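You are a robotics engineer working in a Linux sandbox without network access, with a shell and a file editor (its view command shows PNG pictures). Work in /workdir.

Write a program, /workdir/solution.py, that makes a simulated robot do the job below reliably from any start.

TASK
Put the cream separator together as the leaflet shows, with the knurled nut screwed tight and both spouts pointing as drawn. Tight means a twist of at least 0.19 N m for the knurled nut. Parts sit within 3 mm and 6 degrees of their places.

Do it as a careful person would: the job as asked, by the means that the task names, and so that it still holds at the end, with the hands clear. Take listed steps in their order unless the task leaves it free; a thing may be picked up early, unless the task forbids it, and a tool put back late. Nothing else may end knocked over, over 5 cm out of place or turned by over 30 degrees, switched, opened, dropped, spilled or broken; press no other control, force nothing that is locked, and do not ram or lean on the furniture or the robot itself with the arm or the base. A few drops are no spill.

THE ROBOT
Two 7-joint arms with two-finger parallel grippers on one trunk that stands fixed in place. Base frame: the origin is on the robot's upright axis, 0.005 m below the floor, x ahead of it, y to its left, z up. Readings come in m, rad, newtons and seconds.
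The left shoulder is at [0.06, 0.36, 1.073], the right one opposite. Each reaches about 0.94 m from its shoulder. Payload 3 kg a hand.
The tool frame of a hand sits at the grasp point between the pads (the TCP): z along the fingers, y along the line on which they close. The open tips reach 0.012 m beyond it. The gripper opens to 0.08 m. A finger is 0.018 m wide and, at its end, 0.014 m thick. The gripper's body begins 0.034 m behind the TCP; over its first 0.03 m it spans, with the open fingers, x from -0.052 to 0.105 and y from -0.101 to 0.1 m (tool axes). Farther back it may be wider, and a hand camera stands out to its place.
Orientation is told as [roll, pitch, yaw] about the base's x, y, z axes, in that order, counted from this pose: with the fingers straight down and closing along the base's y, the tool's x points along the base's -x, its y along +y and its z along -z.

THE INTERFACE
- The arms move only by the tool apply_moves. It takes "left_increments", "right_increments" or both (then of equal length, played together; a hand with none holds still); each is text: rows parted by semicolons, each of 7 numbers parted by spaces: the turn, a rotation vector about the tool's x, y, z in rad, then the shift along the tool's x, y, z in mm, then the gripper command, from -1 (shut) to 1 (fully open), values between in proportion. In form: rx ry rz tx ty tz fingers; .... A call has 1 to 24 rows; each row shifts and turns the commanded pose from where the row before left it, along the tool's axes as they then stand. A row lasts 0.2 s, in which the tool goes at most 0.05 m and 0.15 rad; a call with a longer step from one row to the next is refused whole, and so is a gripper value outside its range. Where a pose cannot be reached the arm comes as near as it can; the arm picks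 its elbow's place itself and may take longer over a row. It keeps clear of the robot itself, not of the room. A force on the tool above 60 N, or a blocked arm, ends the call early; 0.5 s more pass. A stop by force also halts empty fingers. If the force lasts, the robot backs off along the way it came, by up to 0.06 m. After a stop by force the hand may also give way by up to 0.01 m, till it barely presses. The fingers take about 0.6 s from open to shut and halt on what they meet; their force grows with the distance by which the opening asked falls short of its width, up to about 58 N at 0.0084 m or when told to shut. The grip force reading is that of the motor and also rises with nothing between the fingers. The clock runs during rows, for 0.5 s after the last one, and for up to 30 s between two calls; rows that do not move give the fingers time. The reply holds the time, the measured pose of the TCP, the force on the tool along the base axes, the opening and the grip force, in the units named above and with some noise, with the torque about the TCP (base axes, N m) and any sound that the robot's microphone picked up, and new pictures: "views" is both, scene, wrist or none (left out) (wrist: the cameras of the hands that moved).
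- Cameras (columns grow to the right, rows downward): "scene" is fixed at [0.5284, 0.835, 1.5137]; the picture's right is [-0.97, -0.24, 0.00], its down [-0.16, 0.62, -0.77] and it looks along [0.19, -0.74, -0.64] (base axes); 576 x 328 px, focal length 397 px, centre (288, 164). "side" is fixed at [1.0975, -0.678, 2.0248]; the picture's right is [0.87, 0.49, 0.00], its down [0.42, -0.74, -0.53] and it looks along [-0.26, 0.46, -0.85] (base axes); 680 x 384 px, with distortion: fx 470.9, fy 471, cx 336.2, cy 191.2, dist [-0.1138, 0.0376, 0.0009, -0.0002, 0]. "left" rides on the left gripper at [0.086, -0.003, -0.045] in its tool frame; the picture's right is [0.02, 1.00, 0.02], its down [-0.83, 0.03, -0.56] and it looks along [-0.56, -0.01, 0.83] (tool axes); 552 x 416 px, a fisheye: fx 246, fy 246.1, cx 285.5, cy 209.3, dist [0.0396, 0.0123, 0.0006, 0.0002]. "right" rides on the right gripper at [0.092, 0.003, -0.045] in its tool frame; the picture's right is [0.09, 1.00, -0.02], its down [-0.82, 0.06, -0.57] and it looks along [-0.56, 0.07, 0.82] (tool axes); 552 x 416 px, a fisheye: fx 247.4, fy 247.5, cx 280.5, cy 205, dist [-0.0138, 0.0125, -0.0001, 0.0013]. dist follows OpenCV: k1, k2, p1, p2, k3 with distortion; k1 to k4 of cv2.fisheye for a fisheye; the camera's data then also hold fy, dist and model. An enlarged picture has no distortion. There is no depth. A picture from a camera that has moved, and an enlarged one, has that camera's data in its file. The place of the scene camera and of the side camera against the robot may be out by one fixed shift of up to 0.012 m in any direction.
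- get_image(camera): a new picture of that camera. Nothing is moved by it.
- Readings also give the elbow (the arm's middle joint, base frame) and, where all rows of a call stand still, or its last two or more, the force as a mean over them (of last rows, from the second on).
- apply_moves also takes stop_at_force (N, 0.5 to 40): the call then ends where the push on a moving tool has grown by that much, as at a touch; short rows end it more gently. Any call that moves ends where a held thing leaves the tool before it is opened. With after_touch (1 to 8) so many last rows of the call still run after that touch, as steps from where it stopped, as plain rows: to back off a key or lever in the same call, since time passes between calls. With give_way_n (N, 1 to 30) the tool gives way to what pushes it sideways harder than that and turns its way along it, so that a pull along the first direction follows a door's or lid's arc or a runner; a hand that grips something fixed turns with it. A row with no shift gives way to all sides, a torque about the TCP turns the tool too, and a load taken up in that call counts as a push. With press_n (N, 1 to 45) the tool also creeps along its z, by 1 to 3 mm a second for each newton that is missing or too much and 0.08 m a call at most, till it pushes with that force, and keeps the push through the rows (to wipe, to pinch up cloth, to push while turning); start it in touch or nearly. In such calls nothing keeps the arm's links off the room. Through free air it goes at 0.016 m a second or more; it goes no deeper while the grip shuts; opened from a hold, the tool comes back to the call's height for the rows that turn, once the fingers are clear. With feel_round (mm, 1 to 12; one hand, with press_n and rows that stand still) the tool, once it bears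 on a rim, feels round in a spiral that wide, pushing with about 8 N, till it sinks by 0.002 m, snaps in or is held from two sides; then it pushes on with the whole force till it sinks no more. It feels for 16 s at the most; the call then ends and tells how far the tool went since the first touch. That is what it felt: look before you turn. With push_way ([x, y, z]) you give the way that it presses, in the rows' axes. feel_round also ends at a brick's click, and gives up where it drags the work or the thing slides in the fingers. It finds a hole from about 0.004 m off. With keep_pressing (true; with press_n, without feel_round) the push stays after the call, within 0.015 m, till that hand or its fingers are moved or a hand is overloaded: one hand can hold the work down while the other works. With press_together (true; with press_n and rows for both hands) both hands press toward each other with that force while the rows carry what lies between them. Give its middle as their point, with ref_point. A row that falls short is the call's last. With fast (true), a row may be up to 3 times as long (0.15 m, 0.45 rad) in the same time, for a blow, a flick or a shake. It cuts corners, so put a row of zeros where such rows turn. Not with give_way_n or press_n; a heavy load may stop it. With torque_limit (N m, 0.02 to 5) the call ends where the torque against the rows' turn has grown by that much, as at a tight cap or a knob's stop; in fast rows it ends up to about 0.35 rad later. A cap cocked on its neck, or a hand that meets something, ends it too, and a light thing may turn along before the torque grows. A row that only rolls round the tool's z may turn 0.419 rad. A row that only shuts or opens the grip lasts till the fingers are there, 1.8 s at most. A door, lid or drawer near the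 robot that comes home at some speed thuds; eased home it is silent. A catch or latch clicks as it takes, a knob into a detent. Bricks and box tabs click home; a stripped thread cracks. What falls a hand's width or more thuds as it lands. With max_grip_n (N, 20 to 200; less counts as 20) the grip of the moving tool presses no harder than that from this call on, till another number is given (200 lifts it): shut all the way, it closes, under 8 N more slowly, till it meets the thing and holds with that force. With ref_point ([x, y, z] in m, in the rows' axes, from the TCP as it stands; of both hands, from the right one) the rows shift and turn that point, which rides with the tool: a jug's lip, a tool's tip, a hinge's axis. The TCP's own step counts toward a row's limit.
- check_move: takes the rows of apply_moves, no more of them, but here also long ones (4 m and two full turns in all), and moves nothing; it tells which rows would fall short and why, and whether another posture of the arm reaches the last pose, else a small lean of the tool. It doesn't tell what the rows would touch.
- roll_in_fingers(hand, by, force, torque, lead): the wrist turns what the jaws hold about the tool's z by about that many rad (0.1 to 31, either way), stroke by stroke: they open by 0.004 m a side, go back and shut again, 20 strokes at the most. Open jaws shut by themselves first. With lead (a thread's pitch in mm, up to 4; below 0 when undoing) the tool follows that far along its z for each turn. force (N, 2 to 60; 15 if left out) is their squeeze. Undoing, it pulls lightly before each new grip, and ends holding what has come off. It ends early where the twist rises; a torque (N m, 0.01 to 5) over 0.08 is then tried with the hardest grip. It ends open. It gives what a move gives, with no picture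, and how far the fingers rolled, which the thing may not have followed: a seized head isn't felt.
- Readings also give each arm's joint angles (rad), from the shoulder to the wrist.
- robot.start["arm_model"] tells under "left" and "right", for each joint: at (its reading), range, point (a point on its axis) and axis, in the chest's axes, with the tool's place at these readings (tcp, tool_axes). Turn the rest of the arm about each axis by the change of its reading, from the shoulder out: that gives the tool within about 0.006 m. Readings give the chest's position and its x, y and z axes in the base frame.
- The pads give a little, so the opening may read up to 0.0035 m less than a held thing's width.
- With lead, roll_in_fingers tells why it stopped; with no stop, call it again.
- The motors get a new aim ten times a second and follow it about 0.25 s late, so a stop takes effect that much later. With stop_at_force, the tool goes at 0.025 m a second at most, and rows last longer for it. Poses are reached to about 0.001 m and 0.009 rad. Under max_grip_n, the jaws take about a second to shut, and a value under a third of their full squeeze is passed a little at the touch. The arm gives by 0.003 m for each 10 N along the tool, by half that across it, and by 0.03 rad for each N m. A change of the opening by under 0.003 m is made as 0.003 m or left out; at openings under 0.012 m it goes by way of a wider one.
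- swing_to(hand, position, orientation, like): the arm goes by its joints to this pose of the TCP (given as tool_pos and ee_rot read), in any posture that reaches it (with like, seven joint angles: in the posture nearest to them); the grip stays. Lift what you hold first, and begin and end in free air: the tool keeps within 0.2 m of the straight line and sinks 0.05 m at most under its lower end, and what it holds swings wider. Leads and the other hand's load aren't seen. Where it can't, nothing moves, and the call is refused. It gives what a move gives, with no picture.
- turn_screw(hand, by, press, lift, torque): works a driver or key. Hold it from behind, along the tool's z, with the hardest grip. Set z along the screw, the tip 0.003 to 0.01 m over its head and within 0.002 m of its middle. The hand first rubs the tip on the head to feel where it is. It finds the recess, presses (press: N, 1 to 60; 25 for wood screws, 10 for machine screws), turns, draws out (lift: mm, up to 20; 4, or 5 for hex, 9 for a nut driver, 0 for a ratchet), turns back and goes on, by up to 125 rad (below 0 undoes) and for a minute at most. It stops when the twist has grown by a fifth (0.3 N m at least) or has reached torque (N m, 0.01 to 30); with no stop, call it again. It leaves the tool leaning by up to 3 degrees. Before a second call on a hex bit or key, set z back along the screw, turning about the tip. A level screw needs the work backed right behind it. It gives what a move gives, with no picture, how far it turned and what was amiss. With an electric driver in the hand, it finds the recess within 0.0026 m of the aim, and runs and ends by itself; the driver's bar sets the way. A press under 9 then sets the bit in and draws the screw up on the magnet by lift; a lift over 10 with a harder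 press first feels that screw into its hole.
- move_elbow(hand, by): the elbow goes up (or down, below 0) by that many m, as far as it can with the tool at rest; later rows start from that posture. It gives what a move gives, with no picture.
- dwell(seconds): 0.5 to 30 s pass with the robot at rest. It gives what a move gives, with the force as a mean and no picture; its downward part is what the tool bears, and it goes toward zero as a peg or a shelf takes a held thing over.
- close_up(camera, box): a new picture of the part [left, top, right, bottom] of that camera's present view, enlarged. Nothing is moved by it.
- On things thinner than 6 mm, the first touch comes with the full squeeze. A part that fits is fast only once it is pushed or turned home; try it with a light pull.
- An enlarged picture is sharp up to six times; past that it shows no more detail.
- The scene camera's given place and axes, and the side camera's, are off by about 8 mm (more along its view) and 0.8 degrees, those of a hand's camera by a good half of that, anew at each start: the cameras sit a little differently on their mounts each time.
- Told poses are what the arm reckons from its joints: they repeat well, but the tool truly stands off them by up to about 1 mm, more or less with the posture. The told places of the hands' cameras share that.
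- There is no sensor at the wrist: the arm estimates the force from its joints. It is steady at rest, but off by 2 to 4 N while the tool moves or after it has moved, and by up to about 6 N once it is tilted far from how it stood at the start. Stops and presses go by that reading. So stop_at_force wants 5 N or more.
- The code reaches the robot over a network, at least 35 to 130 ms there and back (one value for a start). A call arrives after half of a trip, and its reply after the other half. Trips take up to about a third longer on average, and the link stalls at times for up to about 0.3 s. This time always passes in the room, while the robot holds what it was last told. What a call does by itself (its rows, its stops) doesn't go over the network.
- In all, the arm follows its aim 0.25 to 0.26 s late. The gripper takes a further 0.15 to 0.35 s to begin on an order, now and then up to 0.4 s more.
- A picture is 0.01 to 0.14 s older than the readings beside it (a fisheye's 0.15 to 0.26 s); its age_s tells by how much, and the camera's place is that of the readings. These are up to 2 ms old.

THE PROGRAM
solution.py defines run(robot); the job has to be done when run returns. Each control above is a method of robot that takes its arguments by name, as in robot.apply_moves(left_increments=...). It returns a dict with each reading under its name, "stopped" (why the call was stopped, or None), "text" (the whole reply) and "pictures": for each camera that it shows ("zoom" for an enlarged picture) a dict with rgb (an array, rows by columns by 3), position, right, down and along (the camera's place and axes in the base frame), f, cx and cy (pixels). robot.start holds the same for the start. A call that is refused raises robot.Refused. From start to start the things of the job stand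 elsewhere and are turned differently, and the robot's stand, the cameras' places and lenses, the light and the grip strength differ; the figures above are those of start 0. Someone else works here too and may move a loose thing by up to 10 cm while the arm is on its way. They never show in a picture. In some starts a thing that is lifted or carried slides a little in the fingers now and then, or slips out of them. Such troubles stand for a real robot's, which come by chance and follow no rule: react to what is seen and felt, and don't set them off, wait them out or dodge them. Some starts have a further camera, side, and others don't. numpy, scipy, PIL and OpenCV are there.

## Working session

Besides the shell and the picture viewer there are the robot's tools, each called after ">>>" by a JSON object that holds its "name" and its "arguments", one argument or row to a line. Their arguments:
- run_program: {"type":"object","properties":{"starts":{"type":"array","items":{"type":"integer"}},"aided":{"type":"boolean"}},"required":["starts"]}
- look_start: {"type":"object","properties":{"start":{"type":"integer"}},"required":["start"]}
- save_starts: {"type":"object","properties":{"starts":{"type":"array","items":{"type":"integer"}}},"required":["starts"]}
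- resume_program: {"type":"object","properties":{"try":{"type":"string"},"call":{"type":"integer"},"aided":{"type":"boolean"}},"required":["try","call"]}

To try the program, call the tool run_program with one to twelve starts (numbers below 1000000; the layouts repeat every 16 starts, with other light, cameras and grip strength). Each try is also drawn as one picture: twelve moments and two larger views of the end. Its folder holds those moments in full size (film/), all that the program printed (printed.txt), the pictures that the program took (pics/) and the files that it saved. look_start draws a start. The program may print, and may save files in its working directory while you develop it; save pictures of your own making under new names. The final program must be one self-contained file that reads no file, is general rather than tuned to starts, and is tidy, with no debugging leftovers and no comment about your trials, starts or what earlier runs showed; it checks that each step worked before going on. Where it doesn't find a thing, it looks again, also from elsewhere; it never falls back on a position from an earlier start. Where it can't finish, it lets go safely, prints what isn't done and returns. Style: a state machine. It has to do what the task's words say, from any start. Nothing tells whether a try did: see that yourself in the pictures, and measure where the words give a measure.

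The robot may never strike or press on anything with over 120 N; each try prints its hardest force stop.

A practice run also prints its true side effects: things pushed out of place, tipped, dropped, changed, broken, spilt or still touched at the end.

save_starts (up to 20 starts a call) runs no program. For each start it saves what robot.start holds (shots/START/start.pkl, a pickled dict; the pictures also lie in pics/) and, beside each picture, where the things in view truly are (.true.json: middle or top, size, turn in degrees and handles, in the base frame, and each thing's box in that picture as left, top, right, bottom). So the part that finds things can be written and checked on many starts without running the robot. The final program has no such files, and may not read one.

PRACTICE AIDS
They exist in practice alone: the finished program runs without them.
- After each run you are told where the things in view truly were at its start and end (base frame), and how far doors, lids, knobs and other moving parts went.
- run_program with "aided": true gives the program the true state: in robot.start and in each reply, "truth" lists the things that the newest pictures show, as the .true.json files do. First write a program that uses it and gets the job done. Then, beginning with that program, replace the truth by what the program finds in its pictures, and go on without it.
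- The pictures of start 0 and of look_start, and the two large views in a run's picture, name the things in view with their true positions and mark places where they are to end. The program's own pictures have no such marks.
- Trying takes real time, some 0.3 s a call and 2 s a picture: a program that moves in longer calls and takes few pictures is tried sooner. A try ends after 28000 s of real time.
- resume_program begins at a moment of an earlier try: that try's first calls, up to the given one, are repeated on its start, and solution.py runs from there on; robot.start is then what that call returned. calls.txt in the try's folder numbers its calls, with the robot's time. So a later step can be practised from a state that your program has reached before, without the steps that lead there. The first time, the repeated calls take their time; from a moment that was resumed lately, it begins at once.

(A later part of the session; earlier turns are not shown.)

```bash
cd /workdir/dev; cat src/50_job.py | sed -n 481,976p
```

```text
        for part in chain(self.hemmed_in(), parts, self.in_the_way(parts[0])):
            self.part, self.grip = part, self.plan_grip(part, self.obstacles(part))
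            if self.grip:
                return self.approach
        self.part = parts[0]
        return self.draw_near

    def others_near(self, body):
        return [other for other in self.loose
                if other.shape is not self.step.shape and apart(other.pose, body.pose) < 0.17 + other.radius]

    def in_the_way(self, part):
        """Neighbours without which there would be room to take the part, or to pull it nearer."""
        for plan in (self.plan_grip, self.plan_pull):
            if not plan(part, self.obstacles(part)):
                yield from (body for body in self.others_near(part) if plan(part, self.obstacles(part, body)))

    def hemmed_in(self):
        """Loose parts that the next wide part on the separator would leave no room to take."""
        shape, base = self.step.shape, self.built[0]
        seat = standing(apply(base.drawing, UP * self.step.seat), self.heading + self.drawn.get(shape, 0.0))
        seated = Body(shape, seat, self.size)
        obstacles = np.vstack([self.obstacles(*self.loose), columns(seated)]) + (0, 0, 0.003, 0)
        return (body for body in self.others_near(base) if shape.radius > BOWL.radius
                and not (clear_of(body.points, [seated]) and self.plan_grip(body, obstacles)))

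    def plan_pull(self, part, obstacles):
        """A way to pull a part toward a shoulder, as the hand, its first pose and the shift."""
        tilt, obstacles = tilt_of(part.pose), obstacles[1:]
        radius, top = np.multiply(part.shape.rim if tilt < 1 else part.shape.profile[0], part.size)
        if radius < 29 * part.size or np.sin(tilt) > 0.1:   # it would tip over or roll
            return None
        for length, lean, off, hand in product((0.07, 0.04, 0.02), (0.75, 0.6, 0.45),
                                               sorted(steps(0.9, 0.15), key=abs), self.hands):
            frame = standing(place_of(part.pose), hand.bearing(part.middle) + off)
            edge = frame @ shift(0.007 - radius, 0, top - 0.005) @ turn(y=-lean)
            tool, pull = edge @ tool_pose((0.009, 0, TIP), np.pi), shift(*-length * frame[:3, 0])
            if hand.strain(tool) < np.inf and 0.004 < min(
                    hand.room(tool, 0.0, obstacles), hand.room(pull @ tool, 0.0, obstacles),
                    clearance(apply(pull, part.points), obstacles)):
                return hand, tool, pull
        return None

    def draw_near(self):
        """Hooks the shut fingertips behind the rim of a part that can't be gripped, and pulls."""
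        part, plan = self.part, self.plan_pull(self.part, self.obstacles(self.part))
        if plan is None:
            raise Setback(f"the {part.shape.name} can't be reached")
        hand, tool, pull = plan
        self.use(hand)
        hand.jaw = 0.0
        self.travel(shift(z=0.02) @ tool)
        hand.settle(shift(z=0.008) @ tool, within=MM)
        if not hand.feel_to(tool, pace=0.002):
            hand.rise(0.002)
        hand.feel_to(pull @ hand.aim, 15)
        hand.rise(0.03)
        part.pose = pull @ part.pose
        return self.again(self.look_for)

    def approach(self):
        """Goes over the part and measures its place from two heights."""
        part, grip, hand = self.part, self.grip, self.grip.hand
        self.use(hand)
        hand.jaw = grip.opening
        levels = hand.base.pose[2, 3] + ALL_LEVELS * self.size
        others = self.neighbours(part)
        seen, views = part, []
        for go, height in zip((self.travel, hand.move), LOOKING_HEIGHTS):
            go(grip.over(part, height))
            if part.share_hidden(place_of(hand.pose @ hand.mount), others) > 0.6:
                continue
            span = 0.006 if views else 0.02
            views.append(hand.look(seen.middle, 0.8 * part.extent + span + 0.005))
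            seen = search(views[-1], spun(seen, steps(0.1 * bool(part.shape.period), 0.05)), span, others)
            seen = refine(views[-1:], seen, UPRIGHT, others)
            if seen.match < np.clip(0.5 * part.match, 0.2, SEEN):
                self.failed_grips.append(grip.tool)
                raise Setback(f"the {part.shape.name} is no longer where it was")
        if not views:
            return self.take
        seen = refine(views, seen, UPRIGHT, others)
        level = levels[abs(levels - seen.pose[2, 3]).argmin()]
        if abs(level - seen.pose[2, 3]) < 0.003 and tilt_of(seen.pose) < 0.01:
            seen = refine(views, on_level(views[-1], seen, level), ON_ITS_LEVEL, others, (2.5, 2))
        grip.tool = seen.pose @ inverse(part.pose) @ grip.tool
        strayed = np.linalg.norm(seen.middle - part.middle) > 0.006
        part.pose = seen.pose
        return self.choose if strayed else self.take

    def take(self):
        part, grip, hand = self.part, self.grip, self.hand
        self.failed_grips.append(grip.tool)
        way_out = self.way_out()
        hand.settle(grip.over(part, 0.004), within=0.6 * MM)
        if not (hand.feel_to(grip.tool, 8, 0.005) or hand.feel_to(grip.tool, 8, 0.002)):
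            short = hand.pose[2, 3] - grip.tool[2, 3]       # the tips stop on what a low part lies on
            if short > 0.0015 + max(0, -grip.hold.z * part.size) + 0.002 * (tilt_of(part.pose) > 0.01):
                raise Setback(f"the hand met something on its way to the {part.shape.name}")
            grip.held = grip.held @ inverse(part.pose) @ shift(z=-short) @ part.pose
        if self.on_rails(part):
            self.clear_rail()
        self.shut(grip)
        self.loose.remove(part)
        if part.shape is PLUG and apart(part.pose, hand.base.pose) < 0.005:
            return self.turn_plug
        if not (all(hand.feel_to(move @ hand.aim, 15) for move in way_out) and hand.rise(0.03)):
            raise Setback(f"the {part.shape.name} didn't come up with the hand")
        return self.carry

    def clear_rail(self):
        """Feels for a rail under the fingers and stands just over it: shutting, they would drag the board."""
        hand, tool = self.hand, self.grip.tool
        hand.feel_to(shift(z=-0.0035) @ tool, 8, 0.002)
        rail = hand.pose[2, 3] - tool[2, 3]
        hand.settle(shift(z=max(rail + 0.0012, -0.0013)) @ tool, side=np.zeros(3))

    def way_out(self):
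        """The shifts that bring the part out from under a spout or the tank, if it stands there."""
        part, grip = self.part, self.grip
        roofs = [body for body in self.built if body.shape in (MILK, CREAM, TANK)]
        if part.bottom > self.table + 0.03 or clear_of(part.points, roofs):
            return []
        for length, angle in product(np.arange(0.015, 0.1, 0.015), ALL_ROUND[::2]):
            move = shift(length * np.cos(angle), length * np.sin(angle))
            if (clear_of(apply(move, part.points), self.neighbours(part), 0.005)
                    and grip.hand.room(move @ grip.tool, grip.opening, self.obstacles(part)) > 0.002):
                return [shift(z=0.004), move]
        raise Setback(f"the {part.shape.name} can't be brought out from under the separator")

    def shut(self, grip):
        hand, shape = grip.hand, self.part.shape
        if shape is RING:
            hand.set_jaw(RING_SQUEEZE, max_grip_n=FULL_GRIP)
        else:
            hand.set_jaw(0, max_grip_n=FULL_GRIP if grip.hold.radius or shape is PLUG else 40)
            if not (hand.squeezing and -0.005 < hand.opening - grip.hold.width * self.size < 0.003):
                raise Setback(f"the {shape.name} isn't between the fingers")
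        grip.shut = True

    def release(self, opening):
        self.grip.shut = False
        self.hand.set_jaw(opening, max_grip_n=FULL_GRIP)

    def see_in_hand(self):
        """Measures how the part sits in the fingers. Gives the picture that shows it."""
        part, grip, hand = self.part, self.grip, self.hand
        part.pose = hand.pose @ grip.held
        view = hand.look() if grip.hold.radius else hand.look(part.middle, part.extent + 0.012)
        seen = hunt(view, part, HELD_BY_WALL if grip.hold.radius else HELD_ACROSS, view.tool)
        if seen.match < DOUBTFUL or not self.holding:
            raise Setback(f"the {part.shape.name} isn't seen in the hand")
        part.pose, grip.held = seen.pose, inverse(view.tool) @ seen.pose
        return view

    def hand_over(self):
        """Holds a part that had fallen over out to the other hand, which takes it by its top."""
        part, giver, given = self.part, self.hand, self.grip
        taker = next(hand for hand in self.hands if hand is not giver)
        lean = tilt_of(FINGERS_DOWN @ given.held) / 2
        tool = turn(x=-giver.outward * lean) @ tool_pose((0, 0, 0), -giver.outward * np.pi / 2)
        meeting = np.array([0.56, 0.0, max(body.top for body in self.built) + 0.16])
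        self.travel(shift(*meeting - part.at(tool @ given.held).middle) @ tool)
        self.see_in_hand()
        fingers = KDTree(apply(giver.pose, giver.hull(given.opening, 0.004)))

        def trouble(option):
            cost, grip = option
            gap = fingers.query(apply(grip.tool, taker.hull(grip.opening)))[0].min()
            return cost + taker.strain(grip.tool) + 0.3 * abs(taker.twist(grip.tool)) + 0.02 / min(gap, 0.02)

        grip = min(self.grips(taker, part, part.shape.hold, ALL_ROUND[::2]), key=trouble)[1]
        self.hand, taker.jaw = taker, grip.opening
        self.travel(shift(*0.05 * part.pose[:3, 2]) @ grip.tool)
        before = taker.aim
        try:
            seen = hunt(taker.look(part.middle, part.extent + 0.015), part, NEAR_ITS_SEAT, shift(*part.middle))
            grip.tool = (seen if seen.match > 0.4 else part).pose @ inverse(grip.held)
            taker.feel_to(grip.tool, 12)
            self.shut(grip)
        except Setback:
            taker.set_jaw(grip.opening)
            taker.move(before)
            self.use(giver)
            raise
        self.grip = grip
        giver.set_jaw(given.opening)
        giver.move(giver.aim @ shift(z=-0.06), pace=0.02)
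        self.use(taker)
        return self.carry

    # ----- Putting it on -----

    def carry(self):
        if self.grip.hold.angle:
            return self.hand_over
        cost, heading = self.plan_seating(self.grip)
        if self.part.shape is not self.step.shape or cost == np.inf:
            return self.set_down
        self.goal = standing(place_of(self.hand.base.pose), heading)
        above = [self.tool_at(self.step.clear + extra) for extra in (25, 50, 75)]
        reached = [tool for tool in above[1:] if self.hand.strain(tool) < 0.5]
        self.travel(reached[-1] if reached and self.part.shape is TANK else above[0])
        return self.lay_ring if self.part.shape is RING else self.line_up

    def line_up(self):
        """Measures how the part sits in the fingers, and where the part is that it goes onto."""
        hand, by_wall = self.hand, self.grip.hold.radius > 0
        view = self.see_in_hand()
        onto = self.built_part(self.step.onto)
        others = [self.part] + [body for body in self.built if body is not onto]
        if not by_wall:
            view = hand.look(onto.middle, min(0.8 * onto.extent + 0.012, 0.075))
        seen = refine([view], search(view, [onto], 0.002, others), ON_ITS_LEVEL, others)
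        if seen.match > (0.5 if by_wall else DOUBTFUL) and apart(seen.pose, self.goal) < 0.004:
            self.goal[:2, 3] = seen.pose[:2, 3]
        return self.set_down if hand.strain(self.tool_at(self.step.seat)) == np.inf else self.lower

    def lowest_foot(self):
        """How far down the held part goes before the gripper's body meets the bowl's tube."""
        points = apply(inverse(self.grip.held), self.hand.hull(self.hand.opening))
        over_tube = points[np.hypot(points[:, 0], points[:, 1]) < 0.017, 2]
        return TUBE_TOP + (0.003 - over_tube.min(initial=0.06)) / self.size

    def lower(self):
        """Feels the part down onto its seat."""
        shape, hand, step = self.part.shape, self.hand, self.step
        end = {DISC: max(self.lowest_foot(), step.seat + 7), NUT: THREAD_START,
               PLUG: PLUG_ENTERED}.get(shape, step.seat)
        hand.settle(self.tool_at(step.clear + 3), place_of(self.grip.held))
        for force in (6, 12, 12):
            depth = self.foot_height() - end + 2.5 * (shape not in (DISC, PLUG))
            hand.feel_to(shift(z=-depth * self.size) @ hand.aim, force)
            if not self.holding:
                break
            if self.foot_height() < end + (6 if shape in (TOP_DISC, FLOAT) and force > 6 else 2.5):
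                return self.press_home if shape is PLUG else self.let_go
            if shape is BOWL:
                return self.find_flats
            if force > 6 and shape is not FLOAT:
                hand.feel_round()
        raise Setback(f"the {shape.name} didn't go down onto its seat")

    def find_flats(self):
        """The spindle is a hexagon: turns the bowl bit by bit till it slides on."""
        hand = self.hand
        way = -1 if hand.twist(hand.aim) > hand.twist_range.mean() else 1
        for _ in range(7):
            hand.feel_to(self.tool_at(self.step.seat), 14, 0.002)
            if self.foot_height() < SPINDLE_FLATS - 3:
                return self.let_go
            if not self.holding:
                break
            hand.move(self.tool_at(self.step.clear))
            self.goal = self.goal @ turn(z=way * np.pi / 18)
            hand.settle(self.tool_at(self.step.clear), place_of(self.grip.held))
        raise Setback("the bowl bottom didn't go onto the spindle")

    def turn_plug(self):
        """Turns the plug where it sits: pulled at, it would lift the tank with it."""
        plug = self.hand.aim @ self.grip.held
        by = wrapped(self.heading + self.drawn[PLUG] - heading_of(plug), PLUG.period)
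        self.hand.move(nudged(self.hand.aim, np.r_[np.zeros(5), by], place_of(plug)))
        return self.press_home

    def press_home(self):
        """Pushes the plug in, then centres the stack by it, as each joint under it has some play."""
        hand = self.hand
        hand.move(shift(z=-0.016) @ hand.aim, pace=0.004)   # in one go: a halt at the mouth rattles the stack
        hand.push_down(PLUG_PUSH, (self.foot_height() - self.step.seat + 7) * self.size)
        if self.foot_height() > PLUG_ENTERED:
            raise Setback("the tap plug didn't go into its socket")
        self.goal[:2, 3] = hand.base.pose[:2, 3]
        hand.coax(place_of(self.grip.held), place_of(self.goal))
        return self.let_go

    def lay_ring(self):
        """The hand can't follow the ring into the bowl, so it lets go just over the bowl's rim."""
        hand, end = self.hand, self.tool_at(RING_RELEASE)
        outward = unit(end[:3, 2] * (-1, -1, 0))
        hand.settle(shift(*0.002 * outward) @ self.tool_at(self.step.clear), (0, 0, TIP), MM, outward)
        if not (hand.feel_to(end) or hand.feel_to(end, pace=0.002)):
            raise Setback("the hand met something on its way down with the rubber ring")
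        hand.settle(end, (0, 0, TIP), side=outward)
        self.release(RING.hold.width * self.size + 0.002)
        hand.move(hand.aim @ shift(z=-0.065), pace=0.02)
        return self.check

    def let_go(self):
        hold = self.grip.hold
        self.release(hold.width * self.size + (0.004 if hold.radius else 0.012))
        self.hand.rise(0.05)
        return self.screw if self.part.shape is NUT else self.check

    def screw(self):
        """Takes the nut from straight above and turns it till the twist tells that it is tight."""
        height = (THREAD_START + NUT.hold.z) * self.size + TIP
        places = {hand: place_of(hand.base.pose) + UP * height for hand in self.hands}
        places[self.hand] = place_of(self.goal) + UP * height
        tools = {hand: tool_pose(place, hand.bearing(place) + hand.twist_range.mean())
                 for hand, place in places.items()}
        self.use(min(self.hands, key=lambda hand: hand.strain(tools[hand]) + (hand is not self.hand)))
        hand, tool = self.hand, tools[self.hand]
        hand.jaw = NUT.hold.width * self.size + 0.012
        self.travel(shift(z=0.035) @ tool)
        hand.feel_to(tool, pace=0.005)
        hand.settle(tool)
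        for _ in range(3):
            hand.read(self.robot.roll_in_fingers(hand=hand.side, by=18, force=25,
                                                 torque=NUT_TORQUE, lead=NUT_PITCH))
            self.tight = "torque asked" in (hand.reply["stopped"] or "")
            if self.tight:
                break
        hand.aim = hand.pose
        hand.rise(0.04)
        if not self.tight:
            raise Setback("the knurled nut didn't come tight")
        return self.check

    # ----- Checking and putting right -----

    def inspect(self, seated, lowest=0.0):
        """Looks at a part that should be on its seat, if need be from several sides.

        Gives the part as it really sits, or None where it isn't seen there.
        """
        frame, views, starts = shift(*seated.middle), [], []
        lowest = max(lowest, seated.middle[2] - 0.006)
        first = np.clip(self.hand.twist(self.hand.aim), -1.5, 1.5)
        for yaw in (first, first - np.copysign(1.4, first), first - np.copysign(0.7, first)):
            views.append(self.view_of(seated.middle, 0.16 + 1.2 * seated.extent,
                                      seated.extent + 0.012, yaw))
            guess = best_heading(views, seated, 0.3) if seated.shape.period > np.pi else seated
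            guesses = [guess]
            if seated.shape is RING:
                guesses.append(search(views[-1], perched(seated), 0.003, self.built))
            fits = starts = starts + [hunt(views[-1], body, NEAR_ITS_SEAT, frame, self.built) for body in guesses]
            if len(views) > 1:
                fits = [refine(views, body, NEAR_ITS_SEAT, self.built, (6, 4, 2.5, 2), frame)
                        for body in starts + [guess]]
            seen = best_of([body for body in fits if body.middle[2] > lowest
                            and has_its_colour(views[-1], body)], 0.25)
            seen = seen and on_level(views[-1], seen, max(seen.pose[2, 3], seated.pose[2, 3]))
            if seen and self.sits_right(seen, seated, 0.0018):
                break
        return seen

    def sits_right(self, seen, seated, within=0.0026):
        shape = seen.shape
        twist = heading_of(seen.pose) - self.heading - self.drawn.get(shape, 0.0)
        offset = seen.middle - seated.middle
        offset[2] -= np.clip(offset[2], 0, self.step.slack * self.size)
        return (seen.match > SEEN and np.linalg.norm(offset) < within
                and tilt_of(seen.pose) < 0.06 + 0.005 * self.setbacks
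                and (not shape.period or abs(wrapped(twist, shape.period)) < MOST_TWIST))

    def check(self):
        part = self.part
        part.pose = self.goal @ shift(z=self.step.seat * self.size)
        seen = self.inspect(part)
        if seen and self.sits_right(seen, part) and (self.tight or part.shape is not NUT):
            self.built.append(seen if part.shape is DISC else part)
            self.todo.pop(0)
            self.part, self.failed_grips = None, []
            if not self.todo:
                return self.review
            self.setbacks = 0
            return self.choose
        if seen is None:
            raise Setback(f"the {part.shape.name} isn't seen on its seat")
        part.pose = seen.pose
        if part.shape is RING:
            return self.again(self.tuck_ring)
        if part.shape is NUT and part.pose[2, 3] < self.goal[2, 3] + (THREAD_START + 2) * self.size:
            return self.again(self.screw)
        self.loose.append(part)
        return self.again(self.choose)

    def tuck_ring(self):
        """With the side of the shut fingers, pushes in the ring where it lies on the bowl's rim."""
        rim = apply(self.part.drawing, circle(RING.radius, 0)[:, :3]) - place_of(self.goal)
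        spot = rim[(np.hypot(rim[:, 0], rim[:, 1]) + rim[:, 2]).argmax()]
        frame = standing(place_of(self.goal), np.arctan2(spot[1], spot[0]))
        height = OVER_BOWL_RIM * self.size + TIP + 0.0007 * (self.setbacks % 2 == 0)
        tools = [[frame @ turn(z=off) @ shift(radius + 0.009, 0, height) @ FINGERS_DOWN
                  for radius in (np.hypot(*spot[:2]) + 0.005, 28.5 * self.size)] for off in (0, 0.4, -0.4)]
        hand, (start, end) = min(product(self.hands, tools), key=lambda way: way[0].strain(way[1][0]) > 0.8)
        self.use(hand)
        hand.jaw = 0.0
        self.travel(shift(z=0.08) @ start)
        hand.feel_to(start, pace=0.005)
        hand.settle(start)
        hand.feel_to(end, pace=0.001)
        hand.move(start, shift(z=0.08) @ start, pace=0.015)
        return self.check

    def review(self):
        """With all parts on, looks whether the next spout still points as drawn."""
        if not self.to_review:
            return self.finish
        spout = self.built_part(self.to_review[0])
        drawn, channel = self.heading + self.drawn[spout.shape], apply(spout.drawing, (80, 0, 20))
        self.use(self.nearest_hand(channel))
        yaw = wrapped(drawn + np.pi - self.hand.bearing(channel)) + 0.4 * np.sin(2 * self.setbacks)
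        view = self.view_of(channel, 0.26, 0.1, yaw)
        spout.pose[:2, 3] = self.hand.base.pose[:2, 3]
        others = [body for body in self.built if body is not spout]
        seen = best_heading([view], spout, np.pi / 2)
        seen = refine([view], search(view, spun(seen, steps(0.04, 0.01)), 0.003, others), ON_ITS_LEVEL, others)
        if seen.match < DOUBTFUL:
            raise Setback(f"the {spout.shape.name} isn't seen on its seat")
        spout.pose = seen.pose
        if abs(wrapped(heading_of(spout.pose) - drawn)) > MOST_TWIST:
            return self.again(self.turn_spout)
        self.to_review.pop(0)
        return self.review

    def turn_spout(self):
        """Takes a spout's channel loosely between the fingers and leads it round."""
        spout = self.built_part(self.to_review[0])
        by = wrapped(self.heading + self.drawn[spout.shape] - heading_of(spout.pose))
        (_, _, floor), (end, half, _) = np.multiply(spout.shape.boxes[0], self.size)
        astride = shift(end - 0.012, 0, floor) @ turn(y=0.6) @ tool_pose(UP * TIP, np.pi)
        arc = [spout.pose @ turn(z=angle) @ astride for angle in np.linspace(0, by, 8)]
        self.use(min(self.hands, key=lambda hand: max(map(hand.strain, arc)) + (hand is not self.hand)))
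        hand = self.hand
        hand.jaw = 2 * half + 0.014
        self.travel(shift(z=0.03) @ arc[0])
        if hand.feel_to(arc[0]):
            hand.set_jaw(2 * half + 0.003)
            hand.move(*arc[1:], pace=0.004, stop_at_force=10)
            hand.set_jaw(2 * half + 0.014)
        hand.rise(0.03)
        self.part, self.todo = self.built.pop(), STEPS[-1:]         # the plug may have turned with it
        return self.check

    def set_down(self):
        """Stands the held part on a free spot of the table, in reach of both arms if there is one."""
        part, grip, hand = self.part, self.grip, self.hand
        finished = [*self.built[0].pose[:2, 3], 133 * self.size, self.table + 0.27]
        obstacles = np.vstack([self.obstacles()[1:], finished])
        spots = grid(np.arange(0.5, 0.9, 0.02), steps(0.5, 0.02), (self.table,))
        spots = spots[self.table_top.find_simplex(spots[:, :2]) >= 0]
        room = gaps(spots, obstacles)[0].min(1) - part.radius
        distance = np.max([np.linalg.norm(spots - hand.shoulder, axis=1) for hand in self.hands], 0)
        ranking = np.argsort(distance - 3 * np.minimum(room, 0.06))
        points = np.vstack([hand.hull(grip.opening), apply(grip.held, part.hull)])
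        now = heading_of(hand.pose @ grip.held)
        for spot, off in product(spots[ranking[room[ranking] > 0.015]], sorted(steps(3, 0.5), key=abs)):
            tool = standing(spot, now + off) @ inverse(grip.held)
            if hand.strain(tool) < 0.5 and clearance(apply(tool, points), obstacles) > 0.01:
                self.travel(shift(z=0.025) @ tool)
                hand.feel_to(shift(z=-0.003) @ tool)
                self.release(grip.opening)
                hand.rise(0.05)
                part.pose = standing(spot, now + off)
                self.loose.append(part)
                return self.again(self.choose)
        raise Setback(f"there is no free spot for the {part.shape.name}")

    def recover(self):
        """After a setback: gets the hand clear and decides where to take the job up again."""
        hand = self.hand
        if self.grip and self.grip.shut and not self.holding:
            self.part.pose, self.grip.shut = self.grip.hand.pose @ self.grip.held, False
        if self.grip and not self.holding:
            hand.set_jaw(max(hand.jaw, self.grip.opening))
        hand.rise(np.clip(self.table + 0.33 - hand.pose[2, 3], 0.0, 0.08))
        if self.holding:
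            return self.carry if self.setbacks % 3 or self.grip.hold.angle else self.set_down
        if self.hands[0].base is None:
            return self.find_base
        if not self.drawn:
            return self.read_leaflet
        if self.hands[1].base is None:
            return self.measure_base
        if not self.todo:
            return self.review
        due = self.part and self.part.shape is self.step.shape
        return self.look_for if due and self.setbacks % 3 else self.survey

    def finish(self):
        for shape in [step.shape for step in self.todo] or self.to_review:
            print(f"Not done: the {shape.name} wasn't seen to sit as drawn.")
        if self.holding and not self.grip.hold.angle:
            with suppress(Setback):
                self.set_down()
        if self.holding:
            self.hand.feel_to(shift(z=self.table - self.hand.aim[2, 3]) @ self.hand.aim)
            self.release(self.grip.opening)
        self.use(self.hand)
        self.travel(self.hand.rest)


def run(robot):
    Assembly(robot).run()
```

```bash
cd /workdir/dev; cat src/40_hand.py; python3 lg.py 086_start90 'press_home' 30; grep -n "FLOAT\|CHAMBER\|^TANK\|^PLUG" -A3 src/20_shapes.py | head -60
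```

```text
# ---------------------------------------------------------------------------------------------
# Moving
# ---------------------------------------------------------------------------------------------

class Setback(Exception):
    """A step didn't work out."""


class OutOfSight(Setback):
    """The hand can't bring its camera to bear on a place."""


ARM_SPAN = 0.714                    # shoulder to wrist, just short of a stretched elbow
WRIST_BACK, WRIST_ASIDE = 0.207, 0.088      # the wrist's place, from the TCP
ARM_GIVE = 0.0003                   # for each newton, at the least
REST_POSTURE = [-0.4, -0.5, 0.0, 2.3, 0.0, 1.3, -0.4]
WIDE_OPEN = 0.08
PICTURE_AGE = 0.4                   # the arm has to stand still this long before a picture


def lean_and_yaw(tool):
    """Splits a tool pose into a turn about the upright and the lean that follows it."""
    axis = np.cross(-UP, tool[:3, 2])
    lean = unit(axis) * np.arctan2(np.linalg.norm(axis), -tool[2, 2])
    return lean, heading_of(turn(*-lean) @ tool @ FINGERS_DOWN)


def tool_pose(place, yaw=0.0, pitch=0.0):
    return standing(place, yaw) @ turn(y=pitch) @ FINGERS_DOWN


class Hand:
    def __init__(self, robot, side):
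        self.robot, self.side = robot, side
        self.outward = 1 if side == "left" else -1
        self.read(robot.start)
        self.aim, self.jaw = self.pose, WIDE_OPEN
        self.lens = robot.start["pictures"][side]
        self.told_mount = self.mount = inverse(self.pose) @ camera_pose(self.lens)
        model = robot.start["arm_model"][side]
        self.shoulder = np.add(robot.start["chest position"], model["point"][0])
        self.twist_range = np.sort(np.sign(model["axis"][6][2]) * np.array(model["range"][6]))
        self.rest = tool_pose((0.42, 0.52 * self.outward, 1.17))
        self.base = None            # the separator's base, as this arm measures it

    def read(self, reply):
        self.reply = reply
        self.pose = shift(*reply[f"{self.side}_tool_pos"])
        self.pose[:3, :3] = Rotation.from_euler("xyz", reply[f"{self.side}_ee_rot"]).as_matrix()
        self.pose = self.pose @ FINGERS_DOWN
        self.opening = reply[f"{self.side}_opening"]
        self.force = np.array(reply[f"{self.side}_wrist_force"])
        self.squeezing = self.opening > 0.0007 and reply[f"{self.side}_grip_force"] > 8
        self.wound_up = abs(reply[f"{self.side}_joint angles"][2]) > 0.9
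        return reply

    def bearing(self, place):
        return np.arctan2(place[1] - self.shoulder[1], place[0] - self.shoulder[0])

    def twist(self, tool):
        """About how far the last joint is turned at a pose."""
        middle = self.twist_range.mean()
        return middle + wrapped(lean_and_yaw(tool)[1] - self.bearing(place_of(tool)) - middle)

    def spare_reach(self, tool):
        x, y, z = apply(inverse(tool), self.shoulder)
        return ARM_SPAN - np.hypot(np.hypot(x, y) - WRIST_ASIDE, z + WRIST_BACK)

    def drawn_in(self, tool):
        """The pose, shifted toward the shoulder if the arm is too short for it."""
        short = 1.2 * min(0.0, self.spare_reach(tool))
        return shift(*apply(turn(z=self.bearing(place_of(tool))), (short, 0, 0))) @ tool

    def strain(self, tool):
        """0 for an easy pose, rising toward the arm's limits, and infinite beyond them."""
        reach = self.spare_reach(tool)
        twist = np.ptp(self.twist_range) / 2 - abs(self.twist(tool) - self.twist_range.mean()) - 0.2
        if reach < 0 or twist < 0:
            return np.inf
        return max(0, 1 - reach / 0.02) ** 2 + 0.5 * max(0, 1 - twist / 0.3)

    def way_to(self, goal):
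        """Poses from here to the goal, turning the way that the last joint allows."""
        ends = [np.r_[place_of(tool), lean_and_yaw(tool)[0],
                      self.twist(tool) + self.bearing(place_of(tool))] for tool in (self.aim, goal)]
        change = ends[1] - ends[0]
        count = int(max(np.linalg.norm(change[:2]) / 0.025, np.linalg.norm(change[3:]) / 0.12)) + 2
        return [shift(*at[:3]) @ turn(*at[3:6]) @ turn(z=at[6]) @ FINGERS_DOWN
                for at in np.linspace(*ends, count)]

    def move(self, *goals, pace=0.045, spin=0.14, **options):
        """Goes through the poses in straight lines. Tells whether it did so without a stop."""
        poses = [self.aim]
        for goal in goals:
            start, step = poses[-1], inverse(poses[-1]) @ goal
            count = int(max(np.linalg.norm(place_of(step)) / pace,
                            np.linalg.norm(turn_of(step)) / spin)) + 1
            poses += [between(start, goal, (i + 1) / count) for i in range(count)]
        for first in range(0, len(poses) - 1, 24):
            leg = poses[first:first + 25]
            rows = [[*turn_of(step), *place_of(step) / MM, 2 * self.jaw / WIDE_OPEN - 1]
                    for step in (inverse(a) @ b for a, b in zip(leg, leg[1:]))]
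            text = "; ".join(" ".join(f"{value:.5f}" for value in row) for row in rows)
            self.read(self.robot.apply_moves(**{f"{self.side}_increments": text}, **options))
            if self.reply["stopped"] or "out of reach" in self.reply["text"]:
                self.aim = self.nearest_on(leg)
                return False
            self.aim = leg[-1]
        return True

    def unwind(self):
        """Long travel turns the first and third joints against each other; this turns them back."""
        self.read(self.robot.swing_to(hand=self.side, position=place_of(self.rest).tolist(),
                                      orientation=[0.0, 0.0, 0.0], like=REST_POSTURE))
        self.aim = self.pose if self.reply["stopped"] else self.rest

    def nearest_on(self, poses):
        """Where along the poses a stopped move has left the commanded pose."""
        def gap(pose):
            miss = inverse(pose) @ self.pose
            return np.hypot(np.linalg.norm(place_of(miss)), 0.1 * np.linalg.norm(turn_of(miss)))

        nearest = min((between(a, b, share) for a, b in zip(poses, poses[1:])
                       for share in np.linspace(0, 1, 21)), key=gap)
        return nearest if gap(nearest) < 0.004 else self.pose

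    def settle(self, goal, point=(0, 0, 0), within=0.35 * MM, side=None):
        """Moves in free air till a point of the tool is where the goal pose has it.

        The joints stick in very short moves, so each try takes a run-up from above and aside.
        """
        if side is None:
            side = apply(turn(z=self.bearing(place_of(goal))), (0, 1, 0))
        run_up = shift(*0.004 * (side + UP)) @ goal
        for share in (1.0, 0.7, 0.7, 0.7, 0.0):
            if not self.move(run_up, run_up, goal, pace=0.02) and self.reply["stopped"]:
                raise Setback(f"the {self.side} arm was stopped on its way")
            error = apply(self.pose, point) - apply(goal, point)
            twist = turn_of(self.pose @ inverse(goal))
            twist *= abs(twist) > 0.007
            if np.linalg.norm(error * (1, 1, 0.5)) < within and not twist.any():
                break
            self.aim = nudged(self.aim, share * np.r_[error, twist], apply(goal, point))

    def feel_to(self, goal, force=6.0, pace=0.004):
        """Goes to the goal gently. Tells whether it got there without touching anything."""
        return self.move(goal, pace=pace, stop_at_force=force)

    def feel_round(self):
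        """Presses down lightly and goes round in a small spiral, till the held part sinks."""
        down = (self.aim[:3, :3].T @ -UP).tolist()
        self.move(*[self.aim] * 8, press_n=10, push_way=down, feel_round=3)
        self.ease()

    def push_down(self, force, most):
        """Pushes in short steps, till the force is reached or the tool has sunk by the most."""
        lowest = self.pose[2, 3] - most
        for _ in range(40):
            moved = self.move(shift(z=-0.002) @ self.aim)
            if not moved or self.force[2] > force or self.pose[2, 3] < lowest:
                break
        self.ease()

    def ease(self):
        """Takes a downward push off without lifting the tool."""
        for _ in range(6):
            if self.force[2] > 4:
                self.move(shift(z=ARM_GIVE * self.force[2]) @ self.aim)
        self.aim = self.pose

    def coax(self, point, place):
        """Edges a point of the tool sideways till it is over the place, or till it is resisted."""
        for _ in range(8):
            miss = (place - apply(self.pose, point))[:2]
            if np.linalg.norm(miss) < 0.5 * MM or np.linalg.norm(self.force[:2]) > 10:
                break
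            self.move(shift(*0.7 * miss) @ self.aim)

    def rise(self, by):
        return self.feel_to(shift(z=by) @ self.aim, 25, 0.005)

    def set_jaw(self, opening, **options):
        self.jaw = float(np.clip(opening, 0, WIDE_OPEN))
        self.move(self.aim, **options)

    def viewpoint(self, target, distance, yaw, pitch, aside):
        """The tool pose from which the camera has the target that far ahead and aside."""
        tool = tool_pose((0, 0, 0), yaw, pitch)
        return shift(*(target - apply(tool @ self.mount, (aside, 0, distance)))) @ tool

    def look(self, target=None, radius=None):
        """A picture: the whole view, or an enlarged one of a ball round the target."""
        time.sleep(PICTURE_AGE)
        if target is None:
            picture = self.robot.get_image(camera=self.side)["pictures"][self.side]
        else:
            seen = apply(inverse(self.pose @ self.mount), target)
            half = max(42, self.lens["f"] * np.arctan2(radius, np.linalg.norm(seen)))
            size = np.array(self.lens["rgb"].shape[1::-1])
            centre = np.clip(lens_pixels(self.lens, seen), half, size - half)
            box = [int(edge) for edge in (*(centre - half), *(centre + half))]
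            picture = self.robot.close_up(camera=self.side, box=box)["pictures"]["zoom"]
        tool = camera_pose(picture) @ inverse(self.told_mount)
        return View(picture, tool, self.mount, self.opening)

    def hull(self, opening, spacing=(0.015, 0.012, 0.04)):
        """Points on the underside and the sides of the hand, in the tool frame."""
        camera = place_of(self.told_mount)
        boxes = finger_boxes(opening) + [
            ((-0.032, -0.035, -0.105), (0.06, 0.035, -0.078)),
            ((-0.053, -0.017, -0.08), (-0.03, 0.017, -0.044)),
            (camera + (-0.016, -0.015, -0.035), camera + (0.026, 0.015, 0.004)),
            ((-0.06, -0.09, -0.2), (0.06, 0.09, -0.105))]
        return np.vstack([grid(*map(np.linspace, low, high, (np.subtract(high, low) // spacing).astype(int) + 2))
                          for low, high in boxes])

    def forearm(self, tool):
        """Points under the wrist and the forearm, in the base frame."""
        toward = unit(apply(inverse(tool), self.shoulder) * (1, 1, 0))
        wrist = apply(tool, toward * WRIST_ASIDE - UP * WRIST_BACK)
        frame = standing(wrist, self.bearing(wrist)) @ turn(y=0.2)
        return apply(frame, grid(np.arange(-0.2, 0.05, 0.04), (-0.07, 0, 0.07), (-0.06,)))

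    def room(self, tool, opening, obstacles):
        """The arm's least gap to the obstacles; the fingertips may come right down on one."""
        hull = np.minimum(self.hull(opening), (1, 1, TIP - 0.008))
        return clearance(np.vstack([apply(tool, hull), self.forearm(tool)]), obstacles)


def columns(body):
    """Upright columns that cover a body, as rows of x, y, radius and the height of the top."""
    shape = body.shape
    if tilt_of(body.pose) > 0.3:
        return [[*body.middle[:2], body.extent, body.top]]
    spots = [(0, r, z) for r, z in shape.profile
             if not any(r2 >= r and z2 >= z and (r2, z2) != (r, z) for r2, z2 in shape.profile)]
    for low, high in shape.boxes:
        top = high[2] if shape is PLUG else high[2] + 10
        spots += [(x, high[1] + 2, top) for x in np.linspace(low[0] + 6, high[0] - 6, 5)]
    return [[*apply(body.drawing, (x, 0, z))[:2], r * body.size, apply(body.drawing, (x, 0, z))[2]]
            for x, r, z in spots]


def gaps(points, obstacles):
    """For each point and column: how far the point is beside it, and how far above it."""
    beside = np.hypot(points[:, None, 0] - obstacles[:, 0], points[:, None, 1] - obstacles[:, 1])
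    return beside - obstacles[:, 2], points[:, None, 2] - obstacles[:, 3]


def clearance(points, obstacles):
    return np.maximum(*gaps(points, obstacles)).min()


def clear_of(points, bodies, gap=0.003):
    """Whether the points can be come at from above, past the bodies."""
    return all(clearance(points, np.array(columns(body))) > gap for body in bodies)


@406 t850 r1288/323MB press_home tap plug right
@433 t872 r1376/323MB let_go tap plug right
 #434 jaw [ 755.2 -124. 1012.6] F [1.9, 1.0, 3.0] Tz 0.28 o 0.025 0.1 
 #435 rise [ 754.7 -124.8 1062.1] F [1.7, 0.8, 2.4] Tz 0.07 o 0.025 0.1 
@435 t876 r1381/323MB check tap plug right
 fit#437 1 tap plug [ 754.6 -124.1 932.5] h91.1 t0.1 m0.75 T [ 0.4 0. -0.1] yaw -89.0 tilt 0 z [0.932, 1.019]
@437 t878 r1384/323MB review right
 fit#439 1 milk spout [ 755.2 -122.8 805.2] h120.5 t0.0 m0.78 T [ 0.8 -0.4 -0.9] yaw 120.0 tilt 0 z [0.804, 0.86]
@439 t884 r1390/323MB review right
 #442 swing_to {'hand': 'right', 'position': [0.42, -0.52, 1.17], 'orientation': [0.0, 0.0, 0.0], 'like': [-0.4, -0.5, 0.0, 2.3, 0.0, 1.3, -0.4]} [ 420.3 -520. 1170.4] F [2.6, 0.5, 2.7] Tz -0.06 o 0.0
 fit#444 1 cream spout [ 755.6 -123.6 854.2] h-118.4 t0.0 m0.71 T [ 0.3 -0.6 -1.3] yaw -118.0 tilt 0 z [0.853, 0.892]
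@444 t901 r1402/323MB review right
@444 t901 r1402/323MB finish right

208:BASE, BOWL, RING, DISC, TOP_DISC, HOOD, NUT, MILK, CREAM, CHAMBER, FLOAT, TANK, PLUG = make_shapes()
209-BOLTS = Shape("bolt heads", "grey", BASE.profile, [circle(4.6, 7, y=y) for y in (-77, 77)], (30, 66),
210-              period=np.pi)
211-PLAN = Shape("leaflet's view from above", "red", [(0, 0), (86.5, 0), (0, 0.1)],
```

```bash
cd /workdir/dev; sed -n 150,208p src/20_shapes.py; sed -n 395,436p ../runs/086_start90/calls.txt | cut -c1-260; ls ../runs/086_start90; cat build.py | head -80
```

```text
              [circle(5.8, 74), circle(8.8, 74), circle(33, 17.4), circle(29.9, 17.4),
               circle(24, 8.4), line((0, 0, 26), (0, 0, 70), 10)],
              (19, 14), [Hold(37, 20), lying(29, 20), upturned(12, 66)], rim=(29.9, 17.4)),
        Shape("rubber ring", "red", [(25, 0), (29.4, 0), (29.4, 3.6), (25, 3.6)],
              [circle(25, 3.6), circle(29.4, 3.6), circle(25, 0), circle(29.4, 0)],
              (27.2, 3.6), [Hold(-1.5, 4.4, 26.6)]),
        Shape("cone disc", "grey",
              [(22.3, 0), (24, 0), (24, 3), (14, 16), (10.4, 16), (10.4, 12.3), (14, 12.3)],
              [circle(14, 16), circle(10.4, 16), circle(24, 3), circle(24, 0)],
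              (12.2, 16), [Hold(-3, 48), upturned(7, 48)]),
        Shape("top disc", "red",
              [(22.3, 0), (24, 0), (24, 3), (14, 16), (14, 29), (10.4, 29), (10.4, 12.3), (14, 12.3)],
              [circle(14, 29), circle(10.4, 29), circle(24, 3), circle(24, 0), circle(14, 16)],
              (12.2, 29), [Hold(17.5, 28), lying(1.5, 48), upturned(7, 48)]),
        Shape("bowl hood", "grey",
              [(26, 0), (29, 0), (29, 18), (18, 34), (18, 50), (10.3, 50), (10.3, 46), (15, 46),
               (15, 33), (26, 17)],
              [circle(18, 50), circle(10.3, 50), circle(29, 18), circle(18, 34)],
              (14, 50), [Hold(35.5, 36), lying(9, 58), upturned(12, 58)]),
        Shape("knurled nut", "yellow", [(10.2, 0), (16.8, 0), (16.8, 12), (10.2, 12)],
              [circle(10.2, 12), circle(16.8, 12), circle(16.8, 0)],
              (13.5, 12), [Hold(2, 33.6), lying(1, 33.6)]),
        Shape("milk spout", "blue",
              [(54.8, 0), (57.5, 0), *milk_lip, (49.2, 44), (54, 44), (54, 14), (38, 33), (35, 31),
               (54.8, 8)],
              [*milk_rim, circle(38, 33), circle(35, 31), circle(57.5, 0), *channel(35)],
              (53, 50), [Hold(41.5, 8.5, 53.2), skirt], [((57, -11, 16), (125, 11, 26))],
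              period=2 * np.pi, rim=milk_lip[-1]),
        Shape("cream spout", "yellow",
              [(54.8, 0), (57.5, 0), *cream_lip, (49.2, 28), (54, 28), (54, 11), (20.5, 20.9),
               (20.5, 17.9), (54.8, 8)],
              [*cream_rim, circle(20.5, 20.9), circle(57.5, 0), *channel(28)],
              (53, 34), [Hold(21, 8.5, 53.2), skirt], [((57, -11, 9), (125, 11, 19))],
              period=2 * np.pi, rim=cream_lip[-1]),
        Shape("float chamber", "grey",
              [(54.8, 0), (57.5, 0), *chamber_lip, (49.4, 38), (30.9, 24), (30.9, 13), (3.8, 13),
               (3.8, 9.3), (54.8, 9.7)],
              [*chamber_rim, circle(49.4, 38), circle(30.9, 24), circle(3.8, 13)],
              (40, 31), [Hold(41, 4.8, 51.4), skirt], rim=chamber_lip[-1]),
        Shape("float", "grey",
              [(0, 0), (26, 0), (26, 10.5), (24.5, 12), (7, 16), (7, 29), (6, 30), (0, 30)],
              [circle(25.85, 11.3), circle(6.95, 29.3), circle(25.9, 2.4), circle(6.9, 16)],
              (17, 13.5), [Hold(17.5, 14), upturned(9, 52)], lean=0.45),
        Shape("milk tank", "grey",
              [(54.8, 0), (57.5, 0), (57.5, 12), (85, 48), (85, 78), (82, 78), (81.6, 49.2),
               (53.5, 12.3), (12, 12.3), (12, 29.5), (7.8, 29.5), (6.4, 26), (6.4, 8), (54.8, 8)],
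              [circle(83.5, 77.2, 2), circle(81.4, 49.2), circle(53.5, 12.3), circle(12, 29.5),
               circle(7.8, 29.5), circle(85, 48)],
              (68, 30), [Hold(56, 3.5, 83.5), skirt], rim=(82, 78)),
        Shape("tap plug", "red",
              [(0, 0), (4.5, 0), (5.8, 2), (5.8, 26), (9.4, 26), (9.4, 30), (4.8, 31), (4.8, 68),
               (0, 68)],
              [*rounded_box(*handle, 3), line((0, 0, 32), (0, 0, 65), 4.8), circle(9.4, 30),
               circle(9.4, 26.2), line((0, 0, 4), (0, 0, 24), 5.8), circle(5.85, 2.2)],
              (3, 82), [Hold(64, 12), lying(42, 9.6)], [handle], np.pi, 0.375),
    ]


BASE, BOWL, RING, DISC, TOP_DISC, HOOD, NUT, MILK, CREAM, CHAMBER, FLOAT, TANK, PLUG = make_shapes()
395 830.7 s apply_moves
396 832.7 s apply_moves
397 838.2 s apply_moves
398 839.3 s apply_moves
399 839.8 s close_up
400 840.5 s close_up
401 841.8 s apply_moves
402 843.0 s apply_moves
403 844.2 s apply_moves
404 845.4 s apply_moves
405 846.6 s apply_moves
406 850.2 s apply_moves
407 851.8 s apply_moves
408 852.6 s apply_moves
409 853.4 s apply_moves
410 854.2 s apply_moves
411 855.0 s apply_moves
412 855.8 s apply_moves
413 856.6 s apply_moves
414 857.4 s apply_moves
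415 858.2 s apply_moves
416 859.0 s apply_moves
417 859.8 s apply_moves
418 860.6 s apply_moves
419 861.4 s apply_moves
420 862.2 s apply_moves
421 863.0 s apply_moves
422 863.7 s apply_moves
423 864.5 s apply_moves
424 865.4 s apply_moves
425 866.1 s apply_moves
426 866.9 s apply_moves
427 867.7 s apply_moves
428 868.5 s apply_moves
429 869.3 s apply_moves
430 870.2 s apply_moves
431 870.9 s apply_moves
432 871.7 s apply_moves
433 872.5 s apply_moves
434 873.5 s apply_moves
435 876.3 s apply_moves
436 877.7 s apply_moves
calls.txt
film
film.png
joints.pkl
log.txt
pics
printed.txt
snaps.pkl
solution.py
views.pkl
"""build.py [final] [stop=EXPR] [resume=RUNDIR:CALL] [exp=FILE] [verbose]"""
import sys,glob,pickle,base64
A=dict((a.split('=',1)+[1])[:2] for a in sys.argv[1:])
s=''.join(open(f).read() for f in sorted(glob.glob('/workdir/dev/src/*.py')))
if 'final' not in A:
    res=None
    if 'resume' in A:
        d,n=A['resume'].split(':'); res=base64.b64encode(pickle.load(open(f'/workdir/runs/{d}/snaps.pkl','rb'))[int(n)]).decode()
    s+=f"\nSTOP={A.get('stop')!r}\nSKIP={A.get('skip')!r}\nRESUME={res!r}\nVERBOSE={'verbose' in A}\n"+open('/workdir/dev/debug.py').read()
    if 'exp' in A: s+=open(A['exp']).read()
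compile(s,'solution.py','exec'); open('/workdir/solution.py','w').write(s)
```

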